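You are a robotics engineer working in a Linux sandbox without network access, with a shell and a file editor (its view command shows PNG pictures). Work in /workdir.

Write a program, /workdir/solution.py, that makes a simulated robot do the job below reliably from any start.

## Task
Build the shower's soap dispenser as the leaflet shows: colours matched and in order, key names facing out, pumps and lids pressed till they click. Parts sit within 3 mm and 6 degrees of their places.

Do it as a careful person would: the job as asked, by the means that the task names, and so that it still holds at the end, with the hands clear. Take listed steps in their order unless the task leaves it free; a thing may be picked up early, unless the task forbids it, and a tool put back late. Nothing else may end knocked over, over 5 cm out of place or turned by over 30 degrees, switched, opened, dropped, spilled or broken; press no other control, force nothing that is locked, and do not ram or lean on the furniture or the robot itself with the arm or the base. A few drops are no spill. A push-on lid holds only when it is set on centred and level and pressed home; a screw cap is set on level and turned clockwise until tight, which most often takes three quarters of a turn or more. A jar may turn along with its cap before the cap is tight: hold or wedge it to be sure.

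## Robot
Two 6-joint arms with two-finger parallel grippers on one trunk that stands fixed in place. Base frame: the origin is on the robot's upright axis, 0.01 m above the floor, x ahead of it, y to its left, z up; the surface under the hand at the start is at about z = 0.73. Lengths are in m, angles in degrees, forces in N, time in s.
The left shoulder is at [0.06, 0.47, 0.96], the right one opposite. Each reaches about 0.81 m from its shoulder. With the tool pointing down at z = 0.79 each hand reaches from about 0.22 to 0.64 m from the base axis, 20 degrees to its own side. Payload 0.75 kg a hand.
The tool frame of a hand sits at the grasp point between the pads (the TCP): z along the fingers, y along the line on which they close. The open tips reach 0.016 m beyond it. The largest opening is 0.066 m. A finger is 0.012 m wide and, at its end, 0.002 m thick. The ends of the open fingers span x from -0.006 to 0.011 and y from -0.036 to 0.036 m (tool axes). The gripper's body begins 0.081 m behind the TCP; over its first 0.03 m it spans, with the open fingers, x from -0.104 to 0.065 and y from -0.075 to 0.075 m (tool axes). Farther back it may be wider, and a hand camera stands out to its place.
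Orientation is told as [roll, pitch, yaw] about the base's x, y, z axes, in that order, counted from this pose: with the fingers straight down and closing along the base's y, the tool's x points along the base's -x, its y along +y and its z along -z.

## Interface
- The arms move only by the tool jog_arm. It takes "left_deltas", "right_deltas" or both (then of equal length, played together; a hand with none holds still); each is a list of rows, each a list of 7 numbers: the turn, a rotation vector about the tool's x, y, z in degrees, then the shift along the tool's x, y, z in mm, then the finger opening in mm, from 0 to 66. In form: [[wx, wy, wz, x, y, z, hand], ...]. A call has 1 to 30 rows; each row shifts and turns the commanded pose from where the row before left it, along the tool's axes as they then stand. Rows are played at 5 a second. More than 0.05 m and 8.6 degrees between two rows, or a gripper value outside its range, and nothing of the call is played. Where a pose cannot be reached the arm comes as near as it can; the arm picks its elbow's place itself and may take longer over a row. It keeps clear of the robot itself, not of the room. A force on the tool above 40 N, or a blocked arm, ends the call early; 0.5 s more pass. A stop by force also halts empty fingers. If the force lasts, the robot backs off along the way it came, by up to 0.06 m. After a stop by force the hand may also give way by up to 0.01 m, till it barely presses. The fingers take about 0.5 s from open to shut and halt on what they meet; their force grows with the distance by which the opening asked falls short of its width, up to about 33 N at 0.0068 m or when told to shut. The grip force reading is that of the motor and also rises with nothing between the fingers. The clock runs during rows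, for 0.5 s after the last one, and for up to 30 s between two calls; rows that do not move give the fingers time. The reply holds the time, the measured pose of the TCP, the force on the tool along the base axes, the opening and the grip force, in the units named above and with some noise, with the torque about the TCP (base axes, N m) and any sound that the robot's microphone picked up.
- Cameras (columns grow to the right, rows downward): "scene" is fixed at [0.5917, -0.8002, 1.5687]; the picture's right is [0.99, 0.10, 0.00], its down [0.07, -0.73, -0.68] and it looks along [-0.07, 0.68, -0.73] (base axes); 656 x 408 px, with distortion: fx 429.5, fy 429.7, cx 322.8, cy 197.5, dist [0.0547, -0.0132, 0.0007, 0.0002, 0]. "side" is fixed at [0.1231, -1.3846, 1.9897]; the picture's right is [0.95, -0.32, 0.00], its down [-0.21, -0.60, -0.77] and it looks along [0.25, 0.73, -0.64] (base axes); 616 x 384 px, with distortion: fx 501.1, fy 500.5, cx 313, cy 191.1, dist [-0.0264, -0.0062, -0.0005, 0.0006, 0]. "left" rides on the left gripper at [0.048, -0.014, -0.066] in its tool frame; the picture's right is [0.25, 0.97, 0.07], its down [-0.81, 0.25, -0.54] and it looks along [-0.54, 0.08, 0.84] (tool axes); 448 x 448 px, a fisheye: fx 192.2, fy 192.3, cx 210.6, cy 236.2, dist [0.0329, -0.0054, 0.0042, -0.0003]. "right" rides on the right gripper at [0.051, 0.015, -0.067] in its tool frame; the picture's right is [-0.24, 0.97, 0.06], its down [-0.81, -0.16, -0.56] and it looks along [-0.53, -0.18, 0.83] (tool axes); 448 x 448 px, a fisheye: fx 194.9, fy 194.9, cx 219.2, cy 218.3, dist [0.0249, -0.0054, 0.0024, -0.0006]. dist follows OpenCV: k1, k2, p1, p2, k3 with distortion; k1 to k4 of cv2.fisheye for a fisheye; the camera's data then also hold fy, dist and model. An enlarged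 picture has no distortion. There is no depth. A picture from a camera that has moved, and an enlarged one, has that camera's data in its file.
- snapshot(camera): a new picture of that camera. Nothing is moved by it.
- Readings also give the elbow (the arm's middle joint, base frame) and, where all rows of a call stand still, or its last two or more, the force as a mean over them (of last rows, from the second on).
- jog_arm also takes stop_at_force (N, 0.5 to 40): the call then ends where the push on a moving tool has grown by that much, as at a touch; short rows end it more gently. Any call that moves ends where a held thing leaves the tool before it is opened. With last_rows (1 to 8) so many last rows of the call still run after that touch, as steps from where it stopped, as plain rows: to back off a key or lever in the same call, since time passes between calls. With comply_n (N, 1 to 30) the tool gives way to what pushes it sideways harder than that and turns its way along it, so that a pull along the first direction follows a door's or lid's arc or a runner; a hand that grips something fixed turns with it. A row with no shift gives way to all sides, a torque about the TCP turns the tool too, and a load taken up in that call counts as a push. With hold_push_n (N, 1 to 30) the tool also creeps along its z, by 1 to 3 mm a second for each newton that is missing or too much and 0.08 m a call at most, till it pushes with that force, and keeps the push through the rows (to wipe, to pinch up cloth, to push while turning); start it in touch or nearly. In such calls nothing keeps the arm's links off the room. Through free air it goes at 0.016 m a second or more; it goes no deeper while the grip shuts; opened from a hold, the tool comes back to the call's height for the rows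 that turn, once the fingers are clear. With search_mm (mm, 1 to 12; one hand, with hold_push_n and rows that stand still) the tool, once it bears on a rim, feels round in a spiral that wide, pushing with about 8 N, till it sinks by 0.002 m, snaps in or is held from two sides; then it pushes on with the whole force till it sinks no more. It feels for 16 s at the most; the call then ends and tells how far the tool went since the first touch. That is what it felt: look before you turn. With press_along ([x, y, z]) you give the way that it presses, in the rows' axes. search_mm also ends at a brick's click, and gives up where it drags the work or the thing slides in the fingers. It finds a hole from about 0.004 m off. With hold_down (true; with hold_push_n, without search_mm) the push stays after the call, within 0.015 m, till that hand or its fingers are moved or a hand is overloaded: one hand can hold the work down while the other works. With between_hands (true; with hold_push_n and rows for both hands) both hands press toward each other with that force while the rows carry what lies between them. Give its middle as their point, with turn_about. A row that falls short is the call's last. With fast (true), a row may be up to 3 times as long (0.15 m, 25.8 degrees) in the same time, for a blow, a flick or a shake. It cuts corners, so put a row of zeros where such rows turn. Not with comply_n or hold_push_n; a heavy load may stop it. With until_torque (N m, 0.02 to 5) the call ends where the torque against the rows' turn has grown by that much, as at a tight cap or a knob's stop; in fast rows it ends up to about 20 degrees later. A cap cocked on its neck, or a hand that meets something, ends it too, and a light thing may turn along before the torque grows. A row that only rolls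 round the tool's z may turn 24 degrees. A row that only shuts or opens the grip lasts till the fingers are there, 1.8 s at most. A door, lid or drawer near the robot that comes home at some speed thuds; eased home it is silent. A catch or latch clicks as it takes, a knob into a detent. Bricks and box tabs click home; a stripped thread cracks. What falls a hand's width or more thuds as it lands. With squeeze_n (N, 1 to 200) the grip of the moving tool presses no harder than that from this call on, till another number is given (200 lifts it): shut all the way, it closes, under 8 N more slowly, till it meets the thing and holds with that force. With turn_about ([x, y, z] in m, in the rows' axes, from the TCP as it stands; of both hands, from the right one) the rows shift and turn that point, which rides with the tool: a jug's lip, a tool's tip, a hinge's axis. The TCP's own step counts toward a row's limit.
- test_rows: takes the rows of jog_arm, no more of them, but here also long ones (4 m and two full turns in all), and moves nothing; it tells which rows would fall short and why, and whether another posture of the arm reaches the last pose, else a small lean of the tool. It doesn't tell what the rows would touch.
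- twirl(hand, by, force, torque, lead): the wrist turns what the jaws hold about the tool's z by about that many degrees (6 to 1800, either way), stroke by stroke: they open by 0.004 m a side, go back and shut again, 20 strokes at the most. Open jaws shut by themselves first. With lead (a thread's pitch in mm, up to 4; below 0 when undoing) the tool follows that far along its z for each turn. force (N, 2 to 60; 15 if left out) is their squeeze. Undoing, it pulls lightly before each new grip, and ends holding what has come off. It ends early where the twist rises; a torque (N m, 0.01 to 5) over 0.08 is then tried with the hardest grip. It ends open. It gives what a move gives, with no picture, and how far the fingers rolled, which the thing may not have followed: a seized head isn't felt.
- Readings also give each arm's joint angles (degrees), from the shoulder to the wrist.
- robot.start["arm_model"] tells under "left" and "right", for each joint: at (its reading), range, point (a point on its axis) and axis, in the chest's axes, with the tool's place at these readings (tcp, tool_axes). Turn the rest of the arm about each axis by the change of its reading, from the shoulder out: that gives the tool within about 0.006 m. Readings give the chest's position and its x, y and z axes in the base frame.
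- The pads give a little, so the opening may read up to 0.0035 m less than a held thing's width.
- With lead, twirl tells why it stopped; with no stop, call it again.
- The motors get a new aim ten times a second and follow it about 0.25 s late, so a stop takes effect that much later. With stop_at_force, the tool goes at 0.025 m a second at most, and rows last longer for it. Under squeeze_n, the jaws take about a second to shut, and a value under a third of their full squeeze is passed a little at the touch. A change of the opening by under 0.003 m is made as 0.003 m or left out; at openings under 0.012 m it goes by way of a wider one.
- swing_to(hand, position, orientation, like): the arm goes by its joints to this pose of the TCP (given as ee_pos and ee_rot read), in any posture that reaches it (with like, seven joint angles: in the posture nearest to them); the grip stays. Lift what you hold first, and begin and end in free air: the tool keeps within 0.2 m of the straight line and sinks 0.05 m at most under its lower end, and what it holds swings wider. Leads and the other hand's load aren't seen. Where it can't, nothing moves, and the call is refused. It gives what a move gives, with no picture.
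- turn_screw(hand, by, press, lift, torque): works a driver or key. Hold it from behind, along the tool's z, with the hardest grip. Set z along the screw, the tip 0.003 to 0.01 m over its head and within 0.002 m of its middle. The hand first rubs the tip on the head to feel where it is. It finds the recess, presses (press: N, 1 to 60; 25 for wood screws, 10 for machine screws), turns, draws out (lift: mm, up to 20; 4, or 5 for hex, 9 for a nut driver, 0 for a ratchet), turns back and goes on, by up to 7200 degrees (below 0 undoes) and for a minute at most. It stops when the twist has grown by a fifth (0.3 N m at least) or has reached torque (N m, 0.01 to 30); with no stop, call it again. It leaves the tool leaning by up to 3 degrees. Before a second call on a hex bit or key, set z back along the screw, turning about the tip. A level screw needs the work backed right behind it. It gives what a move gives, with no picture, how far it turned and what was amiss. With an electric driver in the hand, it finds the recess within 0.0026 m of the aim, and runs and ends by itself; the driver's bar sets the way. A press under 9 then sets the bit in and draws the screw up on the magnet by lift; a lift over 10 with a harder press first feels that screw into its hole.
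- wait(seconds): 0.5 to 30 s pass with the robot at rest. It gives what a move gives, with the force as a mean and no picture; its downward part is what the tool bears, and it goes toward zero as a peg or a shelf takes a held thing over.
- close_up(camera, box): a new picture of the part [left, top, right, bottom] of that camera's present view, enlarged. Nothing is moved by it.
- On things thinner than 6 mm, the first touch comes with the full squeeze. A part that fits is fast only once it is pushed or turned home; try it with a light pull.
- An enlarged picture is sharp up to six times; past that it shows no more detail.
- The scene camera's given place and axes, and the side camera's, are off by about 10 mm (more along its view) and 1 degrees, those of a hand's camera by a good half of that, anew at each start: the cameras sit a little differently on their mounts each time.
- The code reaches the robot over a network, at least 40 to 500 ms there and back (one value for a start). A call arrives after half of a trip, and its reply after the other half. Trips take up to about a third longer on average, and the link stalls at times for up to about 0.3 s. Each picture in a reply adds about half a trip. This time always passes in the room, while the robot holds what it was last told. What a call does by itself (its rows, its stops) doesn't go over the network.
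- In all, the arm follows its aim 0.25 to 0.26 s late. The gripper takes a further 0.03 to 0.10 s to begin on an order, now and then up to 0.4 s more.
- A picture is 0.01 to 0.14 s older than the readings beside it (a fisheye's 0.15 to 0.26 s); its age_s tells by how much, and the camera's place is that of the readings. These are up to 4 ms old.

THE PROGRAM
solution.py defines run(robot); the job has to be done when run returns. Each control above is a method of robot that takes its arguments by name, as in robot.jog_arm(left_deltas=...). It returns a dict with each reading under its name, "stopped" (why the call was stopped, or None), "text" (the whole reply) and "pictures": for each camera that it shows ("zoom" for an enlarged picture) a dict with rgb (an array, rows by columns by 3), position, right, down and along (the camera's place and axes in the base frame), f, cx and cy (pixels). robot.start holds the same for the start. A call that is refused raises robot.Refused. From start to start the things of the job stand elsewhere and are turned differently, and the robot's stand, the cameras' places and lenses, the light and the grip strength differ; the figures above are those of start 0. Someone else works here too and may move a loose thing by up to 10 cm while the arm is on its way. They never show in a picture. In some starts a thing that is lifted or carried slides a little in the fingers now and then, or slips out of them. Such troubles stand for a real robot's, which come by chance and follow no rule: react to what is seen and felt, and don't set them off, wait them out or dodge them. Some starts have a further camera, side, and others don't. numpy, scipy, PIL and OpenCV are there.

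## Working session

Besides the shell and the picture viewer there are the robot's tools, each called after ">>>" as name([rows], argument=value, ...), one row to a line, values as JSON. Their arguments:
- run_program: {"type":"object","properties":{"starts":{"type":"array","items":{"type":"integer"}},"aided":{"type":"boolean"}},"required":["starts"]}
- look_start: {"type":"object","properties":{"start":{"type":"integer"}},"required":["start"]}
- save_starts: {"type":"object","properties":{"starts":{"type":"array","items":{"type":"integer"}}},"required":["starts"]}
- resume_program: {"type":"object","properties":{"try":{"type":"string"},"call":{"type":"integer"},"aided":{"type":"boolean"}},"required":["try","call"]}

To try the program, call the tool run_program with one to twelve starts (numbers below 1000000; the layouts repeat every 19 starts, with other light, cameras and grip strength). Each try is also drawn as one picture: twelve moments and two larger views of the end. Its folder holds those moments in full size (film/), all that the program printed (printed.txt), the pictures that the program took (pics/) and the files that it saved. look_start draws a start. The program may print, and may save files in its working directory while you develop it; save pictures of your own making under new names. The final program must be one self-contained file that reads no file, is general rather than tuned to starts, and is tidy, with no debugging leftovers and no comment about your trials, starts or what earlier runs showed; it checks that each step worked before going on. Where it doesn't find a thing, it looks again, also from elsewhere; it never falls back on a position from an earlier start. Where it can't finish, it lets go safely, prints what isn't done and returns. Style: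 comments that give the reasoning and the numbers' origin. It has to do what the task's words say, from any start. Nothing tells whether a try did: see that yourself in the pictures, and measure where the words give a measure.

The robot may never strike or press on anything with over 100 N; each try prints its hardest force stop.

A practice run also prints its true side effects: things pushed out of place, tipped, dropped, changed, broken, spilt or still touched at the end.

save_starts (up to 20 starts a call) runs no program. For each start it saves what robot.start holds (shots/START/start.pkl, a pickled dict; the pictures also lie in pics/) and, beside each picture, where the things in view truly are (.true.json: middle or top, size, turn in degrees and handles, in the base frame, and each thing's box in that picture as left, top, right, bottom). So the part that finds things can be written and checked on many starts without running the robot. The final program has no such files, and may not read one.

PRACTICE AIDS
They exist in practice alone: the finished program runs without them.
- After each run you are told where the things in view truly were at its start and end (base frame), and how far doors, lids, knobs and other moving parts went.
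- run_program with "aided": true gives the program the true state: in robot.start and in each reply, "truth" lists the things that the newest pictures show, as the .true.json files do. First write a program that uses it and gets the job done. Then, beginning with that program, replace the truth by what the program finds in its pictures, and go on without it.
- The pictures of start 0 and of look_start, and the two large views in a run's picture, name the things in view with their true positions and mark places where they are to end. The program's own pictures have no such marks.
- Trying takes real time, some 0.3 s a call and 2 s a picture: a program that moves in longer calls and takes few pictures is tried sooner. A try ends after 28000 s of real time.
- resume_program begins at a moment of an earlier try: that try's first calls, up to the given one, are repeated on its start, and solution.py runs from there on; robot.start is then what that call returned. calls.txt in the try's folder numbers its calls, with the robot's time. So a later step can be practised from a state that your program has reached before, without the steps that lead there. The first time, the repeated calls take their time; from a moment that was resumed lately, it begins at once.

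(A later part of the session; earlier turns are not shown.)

```bash
cd /workdir && cat src/i_find.py
```

```text
# ---------------------------------------------------------------- finding the leaflet and the parts
# A tint is (log red / green, log blue / green), which hardly changes with brightness or shade.
TINTS = {"green": (-0.3, -0.3), "orange": (0.48, -0.5), "purple": (0.2, 0.38), "blue": (-0.45, 0.5), "grey": (0, 0)}
LEAN = spin(EX, -30.3 * DEG)        # of the leaflet on its flap


def tints(view, points):
    """The picture's tints at these points of the room."""
    columns, rows = np.round(view.pixels(points)).astype(int).clip(0, view.size - 1).T
    levels = np.log(view.rgb[rows, columns] + 6.0)
    return levels[:, [0, 2]] - levels[:, [1]]


def colours(room, view, points):
    """The name of the colour at each point; "table" where there is none of the parts' colours."""
    cast, table = room.casts[view.camera]
    return np.array([*TINTS, "table"])[cdist(tints(view, points), [*(cast + list(TINTS.values())), table]).argmin(1)]


def learn_casts(room, views):
    """Each camera's tint of the white deck and of the table."""
    deck = carry(room.base.pose, np.array(list(itertools.product(range(-105, 106, 10), (-22, 20), [DECK + 4]))) * MM)
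    table = carry(room.base.pose, lattice(0.18, 0.02) * [2.5, 1, 0])
    for camera in {view.camera for view in views}:
        seen = [np.vstack([tints(view, points[view.shows(points, room.things)]) for view in views
                           if view.camera == camera]) for points in (deck, table)]
        room.casts[camera] = [np.median(values, axis=0) if len(values) else np.zeros(2) for values in seen]


def close_ups(room, thing, margin, count=2, without=None):
    """Enlarged pictures of a thing from the cameras that see it best."""
    points, merits = thing.hull(0.0)[::18], {}
    for camera in [*room.arms, *room.fixed]:
        lens = room.lens(camera)
        share = lens.shows(points, room.but(thing)).mean()
        if share > 0.25 and camera != without:
            merits[camera] = share ** 2 * np.sqrt(lens.focal[0] / norm(lens.eye - thing.middle))
    return [room.take(camera, thing.hull(margin)) for camera in sorted(merits, key=merits.get, reverse=True)[:count]]


def best_views(room, views, point, count):
    """The views that show a point of the table largest."""
    views = [view for view in views if view.shows(point[None], room.things)[0]]
    return sorted(views, key=lambda view: norm(view.eye - point) / view.focal[0])[:count]


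def find_leaflet(room, views):
    """The leaflet, which leans somewhere behind the base, and its size; None if the views do not show it."""
    near = best_views(room, views, carry(room.base.pose, np.array([0.1, 0.3, 0.1])), 10)

    def likeliest(feet, size, step):
        poses = (feet[:, None] @ spin(EZ, np.arange(-2, 3) * step / 0.15) @ LEAN).reshape(-1, 4, 4)
        found = [(score, size, pose) for size in size + np.arange(-2, 3) * step / 0.3 for score, pose in
                 sweep(near, leaflet_shape().scaled(size), poses, lattice(7 * step, step), step, room.things)[:2]]
        return sorted(found, key=lambda entry: -entry[0])

    feet = room.base.pose @ shift([(x, 0.27, 0) for x in np.arange(-0.4, 0.41, 0.1)])
    for _, size, pose in likeliest(feet, 1.02 * room.scale, 16 * MM):
        _, size, pose = likeliest(pose[None] @ inverse(LEAN), size, 6 * MM)[0]
        leaflet = Thing(leaflet_shape().scaled(size), pose)
        leaflet.place.allow(2, 8, 0.03)
        sightings = room.sightings(views, [leaflet])
        fit(sightings, [leaflet.place], (6, 4, 2.5, 0))
        print("leaflet", round(quality(sightings), 2), round(size / room.scale, 3), (inverse(room.base.pose) @ leaflet.pose)[:3, 3].round(3))  #DEV
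        if quality(sightings) > 0.77:
            return leaflet, size
    return None


def colour_order(room, views, leaflet, size):
    """The colours in the leaflet's view from above, from left to right."""
    hues = np.zeros((3, 2))
    for view in views + close_ups(room, leaflet, 0.02):
        for hue, x in zip(hues, (49, 99, 149)):     # the three keys in that panel, mm from the card's middle and foot
            points = carry(leaflet.pose, lattice(4 * MM, 2 * MM, EX, EZ) + np.array([x, 0, 26]) * size * MM)
            hue += (tints(view, points[view.shows(points, room.things)]) - room.casts[view.camera][0]).sum(0)
    return [max(SOAPS, key=lambda soap: hue @ unit(np.array(TINTS[soap]))) for hue in hues]


def read_leaflet(room, views):
    """Find the leaflet and its order of colours in these views, or else in new ones from nearer by."""
    for x in (0.1, -0.2, 0.3, 0):
        found = find_leaflet(room, views)
        order = colour_order(room, views, *found) if found else []
        if len(set(order)) == 3:
            room.leaflet, room.order = found[0], order
            return
        overlook(room, carry(room.base.pose, np.array([x, 0.25, 0.15])), lambda rays: -rays @ room.base.pose[:3, 1])
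        views = views[4:] + room.take_all()
    raise Trouble("the leaflet cannot be made out")


def agreement(room, part, views):
    """How well these views show a part where it is thought to be; each view may be a millimetre or two off."""
    copies = [Thing(part.shape, part.pose, 0, 1) for _ in views]
    sightings = [Sighting(view, copy, room.but(part)) for view, copy in zip(views, copies)]
    fit(sightings, [copy.place for copy in copies], (2, 0))
    return quality(sightings)


def refine(room, part, views):
    """Fit a part that lies on the table to these views; returns how well it fits."""
    part.believe(part.pose, (0.5, 0.5, 8 * part.turnable), (4, 4, 1))
    fit(room.sightings(views, [part]), [part.place])
    gap = room.clearance(np.pad(part.hull(0.0), ((0, 0), (0, 1))), (part, room.fence), table=False)
    return agreement(room, part, views) if gap > -5 * MM else 0.0


def name_side(room, key, views):
    """Above zero if the key's name and white stripes are on its -y face, below zero if on the other."""
    verdict = 0.0
    for view, side in itertools.product(views, (-1, 1)):
        face = np.array(list(itertools.product(range(-12, 13, 3), [side * 10], np.arange(14, 32, 0.5))))
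        points = carry(key.pose, face * MM * room.scale)
        shown = view.shows(points, room.but(key))
        facing = side * key.pose[:3, 1] @ unit(view.eye - key.middle)
        if facing > 0.2 and shown.mean() > 0.7:
            strength = norm(tints(view, points[shown]) - room.casts[view.camera][0])
            pale = (strength < 0.5 * np.percentile(strength, 80)).mean()
            print("   pale", key, view.camera, side, round(facing, 2), round(pale, 2))  #DEV
            verdict += -side * facing * np.clip(pale / 0.2 - 1, -1, 1)
    return verdict


def overlook(room, target, merit=lambda rays: rays[:, 2]):
    """A picture of a spot of the table by the nearer hand; from steeply above, unless other directions are asked for."""
    arm = min(room.arms.values(), key=lambda arm: norm(arm.shoulder[:3, 3] - target))
    room.park(room.other(arm))
    room.look_from_best(arm, target + lattice(0.02, 0.01) + 5 * MM * EZ, (0.3, 0.42), merit)
    return room.take(arm.side)


def tour(room):
    """Pictures of the whole table from close above, from its left end round the base to its right end."""
    spots = ((-0.4, -0.1), (-0.45, 0.15), (-0.2, 0.1), (0, 0.13), (0.2, 0.1), (0.45, 0.15), (0.4, -0.1))
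    views = [overlook(room, carry(room.base.pose, np.array([x, y, 0]))) for x, y in spots]
    room.park_both()
    return views


class TableMap:
    """The colours that views show on a grid over the table and the deck, at the height of the flattest part."""
    STEP, HEIGHT = 4 * MM, 13 * MM

    def __init__(self, room, views):
        self.room, self.views, self.names, self.weights = room, [], [], []
        # The base is bolted to the middle of a table that is 1.3 m wide, 0.21 m from its front edge.
        x, y = np.meshgrid(np.arange(-0.63, 0.63, self.STEP), np.arange(-0.2, 0.42, self.STEP))
        z = np.where((abs(x) < 0.129) & (abs(y + 0.012) < 0.04), DECK * room.scale * MM, 0)
        self.size, self.floor = x.shape, carry(room.base.pose, np.c_[x.ravel(), y.ravel(), z.ravel()])
        self.cells, self.tree = self.floor + self.HEIGHT * EZ, KDTree(self.floor[:, :2])
        for view in views:
            self.add(view)

    def add(self, view):
        rays = view.eye - self.cells
        self.views.append(view)
        self.names.append(colours(self.room, view, self.cells))
        # Near and steep views smear a tall thing least.
        shown = view.shows(self.cells - rays * self.HEIGHT / rays[:, 2:], self.room.things)
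        self.weights.append(shown * view.focal[0] * rays[:, 2] ** 2 / norm(rays) ** 3)

    def explain(self, thing):
        """Discount what a known thing covers."""
        local = inverse(thing.pose)
        near = np.array(self.tree.query_ball_point(thing.middle[:2], thing.radius + 0.2))
        for view, weights in zip(self.views, self.weights):
            weights[near] *= ~thing.shape.hides(carry(local, view.eye), carry(local, self.cells[near]), 4 * MM)

    def votes(self, colour):
        """For each cell, the share of the views that show this colour there."""
        return sum(w * (names == colour) for w, names in zip(self.weights, self.names)) / (sum(self.weights) + 30)

    def guesses(self, kind, tumbles, votes, cell, views):
        """The best few poses of a kind of part that would cover this cell and lie on voted cells all along."""
        shape = self.room.shapes[kind.name]
        radius = Thing(shape, np.eye(4)).radius
        near = np.array(self.tree.query_ball_point(self.floor[cell, :2], radius + 0.01))
        poses = resting_poses(kind, shape, tumbles, min(15, 6 * MM / radius / DEG))
        cores = carry(poses, fill(*shape.bounds)[:, :3])[:, None, :, :2]
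        support = np.array([votes[self.tree.query(core + self.floor[near, None, :2])[1]].mean(-1) for core in cores])
        found = []
        for pose, backed in zip(poses, support > max(0.15, np.sort(support, axis=None)[-1500:][0])):
            if backed.any():
                places = self.floor[near[backed]]
                middle = places.mean(0)
                found += sweep(views, shape, [shift(middle) @ pose], places - middle, self.STEP, self.room.things)
        return [(score, kind, pose) for score, pose in found]

    def identify(self, colour, votes, cell, thorough):
        """The part of this colour that lies at a cell, or None. A thorough look goes near and tries every face."""
        room, kinds = self.room, dict.fromkeys(self.room.lacking(colour))
        if thorough:
            self.add(overlook(room, self.cells[cell]))
        spot = Thing(Shape().cone((45, 0), (45, 60)).rings((45, 5), (45, 60)), shift(self.floor[cell]))
        close = close_ups(room, spot, 0.02)
        views = close + best_views(room, self.views, self.cells[cell], 3)
        best, best_match = None, 0.55
        report = []  #DEV
        for kind in kinds:
            guesses = self.guesses(kind, kind.tumbles if thorough else kind.tumbles[:1], votes, cell, views)
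            for _, _, pose in sorted(guesses, key=lambda guess: -guess[0])[:5]:
                part = Part(kind, colour, room.shapes[kind.name], pose)
                match = refine(room, part, views)
                report.append((round(float(match), 2), kind.name, int(np.arctan2(part.pose[1, 0], part.pose[0, 0]) / DEG)))  #DEV
                if match > best_match:
                    best, best_match = part, match
        print("identify", colour, round(votes[cell], 2), self.floor[cell].round(3), [v.camera for v in close], sorted(set(report))[::-1][:6])  #DEV
        if best:
            best.views = views
            if best.kind.name == "key":
                if abs(name_side(room, best, close)) < 0.25:
                    overlook(room, best.middle, lambda rays: abs(rays @ best.pose[:3, 1]))
                    close = close_ups(room, best, 0.01)
                if name_side(room, best, close) < 0:
                    best.believe(best.pose @ spin(EZ, np.pi))
        return best

    def find_parts(self, thorough):
        """Add to the room the parts that it lacks and that show in the views."""
        for colour in TINTS:
            tried = np.zeros(len(self.cells), bool)
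            for _ in range(len(self.room.lacking(colour)) + 6):
                votes = self.votes(colour)
                blobs = cv2.GaussianBlur(votes.reshape(self.size), (0, 0), 2).ravel() * ~tried
                if blobs.max() < 0.2 or not self.room.lacking(colour):
                    break
                part = self.identify(colour, votes, blobs.argmax(), thorough)
                if part:
                    self.room.parts.append(part)
                    self.explain(part)
                else:
                    tried |= norm(self.cells - self.cells[blobs.argmax()]) < 0.03


def search(room, views):
    """Find the parts that the room lacks: by these views, and then by ever new ones."""
    for again in (False, True, True):
        if any(map(room.lacking, TINTS)):
            TableMap(room, (tour(room) if again else views) + room.take_all()).find_parts(thorough=True)
```

```bash
cd /workdir && cat src/k_hand.py src/l_job.py
```

```text
# ---------------------------------------------------------------- picking up and setting down

def relocate(room, part, views):
    """Fit a loose part anew near where it was; returns how well it fits."""
    turns = spin(EZ, np.arange(-2 * part.turnable, 2 * part.turnable + 1) * 6 * DEG)
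    poses = shift(part.middle) @ turns @ shift(-part.middle) @ part.pose
    part.believe(sweep(views, part.shape, poses, lattice(12 * MM, MM), MM, room.but(part))[0][1],
                 (0.5, 0.5, 5 * part.turnable), (4, 4, 1.2))
    sightings = room.sightings(views, [part])
    fit(sightings, [part.place], (12, 6, 3, 0))
    show("loose", views, sightings)  #DEV
    return quality(sightings)


def lose(room, part, words):
    """Give up the belief about a part, so that it is searched for."""
    if part.holder:
        release(part.holder)
    room.parts.remove(part)
    room.lost.append(part)
    raise Trouble(f"the {part} {words}")


def check_neighbours(room, arm, place):
    """See that the loose parts round a place have not been moved, since the hand has to pass between them."""
    near = [part for part in room.loose if not part.holder and norm(part.middle - place) < 0.2]
    view = near and room.take(arm.side)
    for part in near:
        if Sighting(view, part, room.things).detail.sum() > 20 and agreement(room, part, [view]) < 0.35:
            views = close_ups(room, part, 0.015)
            if views and relocate(room, part, views) < 0.45:
                lose(room, part, "is not where it was")


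def come_down(room, arm, tool):
    """Bring the hand to hover over a pose, with a look at the table before it comes down among the parts."""
    hover = arm.solve(lifted(tool, [HOVER])[0])
    room.park(room.other(arm))
    room.travel(arm, room.raised(arm, hover))
    if arm.tool[2, 3] > tool[2, 3] + HOVER + 8 * MM:
        check_neighbours(room, arm, tool[:3, 3])
        room.travel(arm, hover)


def close_in(arm, tool):
    """Lower the hand from hovering to a pose, in steps that grow more exact."""
    for pose, within in zip(lifted(tool, [HOVER, 15 * MM, 0]), (2 * MM, 1.5 * MM, MM)):
        arm.reach(pose, within, TIP)


def pick(room, part, move):
    arm = move.arm
    arm.opening = min(move.width + SPARE, WIDEST)
    come_down(room, arm, part.pose @ move.grasp)
    before = part.pose  #DEV
    match = relocate(room, part, [room.take(arm.side, part.hull(0.012))])
    print(part, "found", fmt(difference(before, part.pose)), round(match, 2))  #DEV
    if match < 0.55:
        lose(room, part, "is not where it was")
    tool = part.pose @ move.grasp
    close_in(arm, tool)
    miss = difference(arm.tool, tool)[3:]
    arm.grip(0)
    print("grip", (miss / MM).round(1), fmt(difference(arm.tool, tool)), round((arm.width - move.width) / MM, 1))  #DEV
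    if abs(arm.width + PADS - move.width) > (0.6 * move.width if move.flaw else 3 * MM):
        let_go(arm, move.width)
        raise Trouble(f"the fingers shut to {arm.width / MM:.0f} mm, which does not fit the {part}")
    # Shutting, the fingers centre the part between them.
    arm.held, part.holder, part.flaw, part.seated = part, arm, move.flaw, False
    part.believe(shift(miss * [1, 0, 1]) @ inverse(move.grasp), *IN_HAND, about=shift(TIP))
    arm.lift()
    if move.flaw:
        find_in_hand(room, part, [room.take(arm.side, part.hull(0.015))] + close_ups(room, part, 0.02, 1, arm.side))


IN_HAND = (2.5, 5, 2.5), 2      # degrees and mm by which a part may sit otherwise between the fingers than planned


def best_fit(room, part, views, poses, offsets, step):
    """Try a part where it is thought to be and in these poses, shifted; returns the best match and its pose."""
    found, fitted = sweep(views, part.shape, poses, offsets, step, room.but(part)), []
    for pose in [part.pose] + [pose for _, pose in found[:6]]:
        copy = Thing(part.shape, pose, 6, 3)
        sightings = [Sighting(view, copy, room.but(part)) for view in views]
        fit(sightings, [copy.place], (12, 6, 3, 0))
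        fitted.append((quality(sightings), copy.pose))
    print("best fit", part, np.round([entry[0] for entry in fitted], 2), fmt(difference(part.pose, max(fitted, key=lambda entry: entry[0])[1])))  #DEV
    show("best", views, [Sighting(view, Thing(part.shape, max(fitted, key=lambda entry: entry[0])[1]), room.but(part)) for view in views])  #DEV
    return max(fitted, key=lambda entry: entry[0])


def find_in_hand(room, part, views):
    """Search for how a part sits between the fingers, where it may have slid, swung or been twisted straight."""
    tool = part.holder.tool
    turns = [turn(vector * DEG) for vector in room.random.normal(0, 12 if part.flaw else (4, 12, 4), (100, 3))]
    poses = tool @ np.array([frame(matrix, TIP / 2) for matrix in turns]) @ shift(-TIP / 2) @ inverse(tool) @ part.pose
    match, pose = best_fit(room, part, views, poses, lattice(0.012, 1.5 * MM, tool[:3, 0], tool[:3, 2]), 1.5 * MM)
    part.believe(inverse(tool) @ pose, *IN_HAND, about=shift(TIP))
    return match


def release(arm):
    """Think of the held part as standing where it is now."""
    part, pose = arm.held, arm.held.pose
    part.holder = arm.held = None
    part.believe(pose)


def let_go(arm, width):
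    """Open the fingers from round a width and lift the hand clear."""
    arm.grip(arm.opening)       # a tense arm would flick the part as the fingers part
    if arm.held:
        release(arm)
    arm.grip(width + SPARE)
    arm.lift()


def carry_over(room, part, goal):
    """Bring the held part to above a pose; returns that pose, turned as the part will be set down."""
    arm = part.holder
    tool = Planner(room, part).stances(arm, goal)[1][-1]
    come_down(room, arm, tool)
    return tool @ arm.load[1]


def lower(arm, tool, end, newtons):
    """Lower the hand to a height over a pose, in steps so short that it pushes with about that force at most.

    Returns the height at which it came to rest.
    """
    give = (jacobian(arm.joints)[5] ** 2 / STIFFNESS).sum()     # m per N
    step = max(newtons * give, 2.5 * MM)                        # shorter steps get lost in the joints' friction
    while True:
        before = (arm.tool - tool)[2, 3]
        arm.line(rise(max(before - step, end)) @ tool, 2 * MM, free=False)
        now = (arm.tool - tool)[2, 3]
        print("  lower", fmt(difference(tool @ (arm.load or [0, np.eye(4)])[1], arm.tool @ (arm.load or [0, np.eye(4)])[1])), arm.force)  #DEV
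        if now < end + MM or before - now < 0.3 * step:
            return now


def set_down(room, part, goal):
    arm, goal = part.holder, carry_over(room, part, goal)
    find_in_hand(room, part, [room.take(arm.side, part.hull(0.012))])
    tool = goal @ inverse(arm.load[1])
    arm.reach(rise(5 * MM) @ tool, 2 * MM)
    lower(arm, tool, -6 * MM, 4)
    let_go(arm, arm.width + PADS)
    if relocate(room, part, [room.take(arm.side, part.hull(0.012))]) < 0.55:
        lose(room, part, "did not stay where it was set down")


# ---------------------------------------------------------------- seating a part

def watch(room, part, seat):
    """Bring the free hand's camera to where it sees the part enter its seat, from another side than the other's."""
    arm = part.holder
    with supposing(part, rise(part.kind.entry * MM) @ seat):
        points = part.hull(0.0)[::30]
    joints = arm.solve(rise(part.kind.entry * MM) @ seat @ inverse(arm.load[1]))
    own = unit((arm.tool_at(joints) @ arm.mount.pose)[:3, 3] - seat[:3, 3])

    def merit(rays):
        """Low views show heights best; a key shows its name, and the bar its length, to the front."""
        return norm(np.cross(rays, own)) * (norm(rays[:, :2]) if part.kind.round else 0.3 - rays @ room.base.pose[:3, 1])

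    room.look_from_best(room.other(arm), points, (0.2, 0.38), merit, arm.balls(joints, arm.width))


def look(room, arms, part, seat):
    """Fit a part near its seat, and both arms' drift, to new pictures that show it with the dispenser."""
    for arm in arms:
        arm.forget_drift(arm.drift.pose)
    points = np.vstack([part.hull(0.012), Thing(part.shape, seat).hull(0.025)])
    views = [room.take(arm.side, points) for arm in arms]
    sightings = room.sightings(views, [part])
    around = room.sightings(views, [room.base] + [other for other in room.parts if other.seated and other is not part])
    fit(sightings + around, unknowns(sightings + around), (10, 5, 2.5, 0))
    print("look", fmt(difference(aligned(part, seat), part.pose)), "moved", fmt(part.place.offset), [round(float(quality([s])), 2) for s in sightings], round(quality(around), 2))  #DEV
    show("look", views, sightings + around)  #DEV
    return views, quality(sightings)


def aligned(part, seat):
    """The seat, turned about its upright to the nearest pose that is as good for this part."""
    now, step = inverse(seat) @ part.pose, part.kind.repeats * DEG
    yaw = np.arctan2(now[1, 0] - now[0, 1], now[0, 0] + now[1, 1])
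    return seat @ spin(EZ, yaw if part.kind.round else round(yaw / step) * step)


def mouth(room, part, seat):
    """The seat, shifted to the mouth of the tank that takes the part, since a tank has some play."""
    for tank in room.parts:
        if tank.seated and tank.kind.name == part.kind.on == "tank" and norm((tank.pose - seat)[:2, 3]) < 0.01:
            top = carry(tank.pose, tank.shape.bounds[1] * EZ)
            seat = shift((top - seat[:3, 3]) * [1, 1, 0]) @ seat
    return aligned(part, seat)


def insert(room, part, seat):
    """Steer the held part into its seat by sight; where it lands on the rim, lift it and try again."""
    arm, kind = part.holder, part.kind

    def steer(over, within):
        views, match = look(room, room.arms.values(), part, seat)
        if match < 0.7 and find_in_hand(room, part, views) < 0.5:
            raise Trouble(f"the {part} does not show clearly between the fingers")
        arm.reach(rise(over * MM) @ mouth(room, part, seat) @ inverse(arm.load[1]), within * MM, arm.load[1][:3, 3])

    steer(kind.clear + 4, 1.5)
    for attempt in range(15):
        if attempt % 3 == 0:
            steer(kind.clear + 4 if attempt == 0 else kind.entry + 3, 1.5)
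        tool = mouth(room, part, seat) @ inverse(arm.load[1])
        # Sight is true to about a millimetre, so later attempts scatter by that much.
        aimed = shift(room.random.normal(0, min(attempt / 6, 1) * MM, 3) * [1, 1, 0]) @ tool
        arm.reach(rise((kind.entry + 1.5) * MM) @ aimed, 0.5 * MM, arm.load[1][:3, 3])
        print("  over", fmt(difference(tool @ arm.load[1], part.pose)))  #DEV
        if lower(arm, aimed, (kind.entry - 6) * MM, 4 + attempt / 3) < (kind.entry - 4) * MM:
            if lower(arm, tool, -2 * MM, 9) < 3.5 * MM:
                return
        arm.line(rise((kind.entry + 3) * MM) @ tool, 3 * MM, free=False)
    raise Trouble(f"the {part} does not go into its seat")


def press(arm, tool, point):
    """From a pose, push a point of the tool straight down, ever harder; returns whether something clicked."""
    with contextlib.suppress(Trouble):      # a stop by force ends the push, too
        touch = lower(arm, tool, -0.01, 4)
        # Push fits take up to about 25 N. The joints are springs, so an aim beyond the touch sets the force.
        for newtons in range(10, 36, 3):
            moved = carry(arm.tool, point) - carry(tool, point)
            if "snap" in arm.heard or arm.force[2] > 32 or moved[2] < touch - 5 * MM:
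                break
            # Where the point creeps to one side, the aim goes to the other.
            aim = arm.aim_for(arm.solve(shift(moved * [-1, -1, 1]) @ tool))
            aim -= newtons * jacobian(arm.joints, point)[5] / STIFFNESS
            arm.command([(arm.aim + aim) / 2, aim, aim, aim])
            print("  press", newtons, arm.force, ((carry(arm.tool, point) - carry(tool, point)) / MM).round(1), arm.heard, "held" if arm.held else "tips")  #DEV
        arm.command(np.linspace(arm.aim, arm.aim_for(arm.joints), 5)[1:])
    return "snap" in arm.heard


def press_with_tips(room, part):
    """Press a part that stands in its seat with the fingertips; returns whether it clicked."""
    planner, choices = Planner(room, part, holds=[part.kind.press]), []
    for arm in room.arms.values():
        costs, tools = planner.stances(arm, part.pose)
        # Upright fingers push straightest; chance gives a second go another posture.
        costs += 10 * (1 + tools[:, 2, 2]) + room.random.uniform(0, 1, len(costs))
        choices.append((costs.min(), arm, tools[costs.argmin()]))
    cost, arm, tool = min(choices, key=lambda choice: choice[0])
    if cost > HOPELESS:
        raise Trouble(f"no hand can reach the {part} to press it")
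    # Leaning fingertips touch with their lower corners, which belong over the part's middle or it tips.
    corner = TIP - np.clip(10 * tool[2, 0], -1, 1) * 4 * MM * EX
    tool = tool @ shift(TIP - corner)
    arm.opening, arm.heard = planner.widths[0] + SPARE, ""
    come_down(room, arm, tool)
    look(room, [arm], part, part.pose)
    close_in(arm, tool)
    arm.grip(planner.widths[0] - 4 * MM)
    clicked = press(arm, tool, corner)
    let_go(arm, planner.widths[0])
    return clicked


def search_seat(room, part, views):
    """Search for a part round the seat that it is thought to be in; returns how well it fits where it is found."""
    turns = [frame(turn(vector * DEG), part.middle) for vector in room.random.normal(0, 12, (150, 3))]
    poses = rise(room.random.uniform(0, part.kind.clear + 8, 150) * MM) @ turns @ shift(-part.middle) @ part.pose
    match, pose = best_fit(room, part, views, poses, lattice(0.015, 2.5 * MM), 2.5 * MM)
    part.believe(pose)
    return match


def check_seat(room, part, seat, highest):
    """See that a part sits in its seat, at most so high above it, and a key with its name to the front."""
    part.believe(mouth(room, part, seat), (1.5, 1.5, 1.5 * part.turnable), 1.5)
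    views, match = look(room, room.arms.values(), part, seat)
    part.believe(part.pose)
    if match < 0.7 and search_seat(room, part, views) < 0.55:
        lose(room, part, "does not show in its seat")
    if part.kind.name == "key" and name_side(room, part, views) < -0.25:
        part.believe(part.pose @ spin(EZ, np.pi))
    error = difference(aligned(part, seat), part.pose)
    print("sits", part, fmt(error))  #DEV
    if norm(error[:3]) > 5 * DEG or norm(error[3:5]) > 2.7 * MM or error[5] > highest:
        raise Trouble(f"the {part} sits {norm(error[3:]) / MM:.1f} mm and {norm(error[:3]) / DEG:.0f} degrees off")


def seat_part(room, part, seat):
    """Put the held part into its seat, press it home if it has to click, and check it."""
    arm = part.holder
    watch(room, part, carry_over(room, part, seat))
    arm.heard = ""
    insert(room, part, seat)
    home = not part.kind.press or press(arm, mouth(room, part, seat) @ inverse(arm.load[1]), arm.load[1][:3, 3])
    let_go(arm, arm.width + PADS)
    # Before its click a part stands over a millimetre higher.
    check_seat(room, part, seat, (2 if home else 3.5) * MM)
    # The grip slides at about 20 N, which a tight fit outlasts.
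    if not (home or press_with_tips(room, part)):
        check_seat(room, part, seat, 0.4 * MM)
    if part.kind.press:
        part.believe(mouth(room, part, seat))
    if part.kind.name == "tank":    # it may yet lean within its play
        part.believe(part.pose, (0.5, 0.5, 0), (0.5, 0.5, 0))
    part.seated = True


# ---------------------------------------------------------------- the job

def survey(room):
    """Find the base, calibrate on it, read the leaflet and find all parts."""
    room.park_both()
    room.base = find_base(room)
    sightings, views = calibrate(room)
    views += tour(room) + room.take_all()
    learn_casts(room, views)
    read_leaflet(room, views)
    TableMap(room, views).find_parts(thorough=False)
    search(room, views)
    adjust(room, sightings)
    # What is left to keep clear of: the walls that the table's left end and back stand against.
    room.fence = Thing(Shape().box((-800, -900, 0), (-680, 600, 900)).box((-900, 480, 0), (900, 600, 900)), room.base.pose)


def bring(room, part, seat, aside=False):
    """Move a part to its seat, or one move nearer; aside, to a free spot from which it is easily fetched.

    Returns whether there was a way to do so.
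    """
    move = Planner(room, part).plan(seat, aside)
    if move and not part.holder:
        pick(room, part, move)
        if move.flaw:
            move = Planner(room, part).plan(seat, aside)
    if move:
        (seat_part if move.goal is seat else set_down)(room, part, move.goal)
    elif part.holder:
        put_back(part.holder)
        lose(room, part, "could not be carried anywhere in that grip")
    return bool(move)


def put_aside(room, part):
    station = room.order.index(part.colour) - 1 if part.colour in SOAPS else 0
    bring(room, part, seat_of(room, part.kind, station), aside=True)


def put_back(arm):
    """Set the held part down on whatever is under it."""
    with contextlib.suppress(Trouble):
        lower(arm, arm.tool, -0.3, 4)
    let_go(arm, arm.width + PADS)


def free_hands(room):
    """After a setback: open the fingers, lift them clear and put down what they still hold."""
    for arm in room.arms.values():
        if arm.opening == 0:
            arm.read(room.robot.wait(seconds=1))
            if arm.held and arm.width < 4 * MM:
                lose(room, arm.held, "has slipped out of the fingers")
            if arm.held:
                arm.lift()
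                put_aside(room, arm.held)
            else:
                let_go(arm, arm.width + PADS)


def find_on_dispenser(room, part):
    """Look for a lost part in and on the seat that it was last seen over."""
    for seat in [seat_of(room, part.kind, station) for station in open_stations(room, part.kind)]:
        if norm((part.pose - seat)[:2, 3]) < 0.035:
            part.believe(aligned(part, seat))
            room.park_both()
            for arm in room.arms.values():
                own_side = unit(arm.shoulder[:3, 3] - seat[:3, 3] + 0.2 * EZ)
                room.look_from_best(arm, part.hull(0.01)[::30], (0.2, 0.38), lambda rays: rays @ own_side)
            if search_seat(room, part, [room.take(side, part.hull(0.035)) for side in room.arms]) > 0.62:
                room.parts.append(part)


def recover(room, kind):
    """Free the hands, and find again what has been lost or is needed now."""
    free_hands(room)
    if room.lost or not any(part.kind is kind for part in room.loose):
        views = []
        while room.lost:
            part = room.lost.pop()
            views.append(overlook(room, np.r_[part.middle[:2], room.table + 0.05]))
            find_on_dispenser(room, part)
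        room.park_both()
        search(room, views)
    if not any(part.kind is kind for part in room.loose):
        raise Trouble(f"no further {kind.name} is to be seen")


def fit_next(room, kind):
    """Bring one more part of this kind into its seat."""
    part, station = next_pair(room, kind, open_stations(room, kind))
    seat = seat_of(room, kind, station)
    for other in in_the_way(room, part, seat):
        put_aside(room, other)
    for _ in range(6):
        if not bring(room, part, seat) or part.seated:
            break
    if not part.seated:
        raise Trouble(f"no way was found to bring the {part} to its seat")


def build(room):
    """Do the leaflet's steps in their order; give up after eight setbacks in a row."""
    for kind in KINDS:
        setbacks = 0
        while open_stations(room, kind):
            keep(room, room.robot)  #DEV
            try:
                recover(room, kind)
                fit_next(room, kind)
                setbacks = 0
            except Trouble as trouble:
                print("! Setback:", trouble, room.robot.n)  #DEV
                setbacks += 1
                if setbacks == 8:
                    raise


def run(robot):
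    room = Room(robot)
    try:
        survey(room)
        build(room)
        print("Done: the dispenser is built.")
    except (Trouble, robot.Refused) as trouble:
        left = [kind.name for kind in KINDS if not room.order or open_stations(room, kind)]
        print(f"Not done, since {trouble}. Steps left: {', '.join(left)}.")
    for step in (free_hands, free_hands, Room.park_both):
        with contextlib.suppress(Trouble, robot.Refused):
            step(room)
    keep(room, room.robot)  #DEV
```

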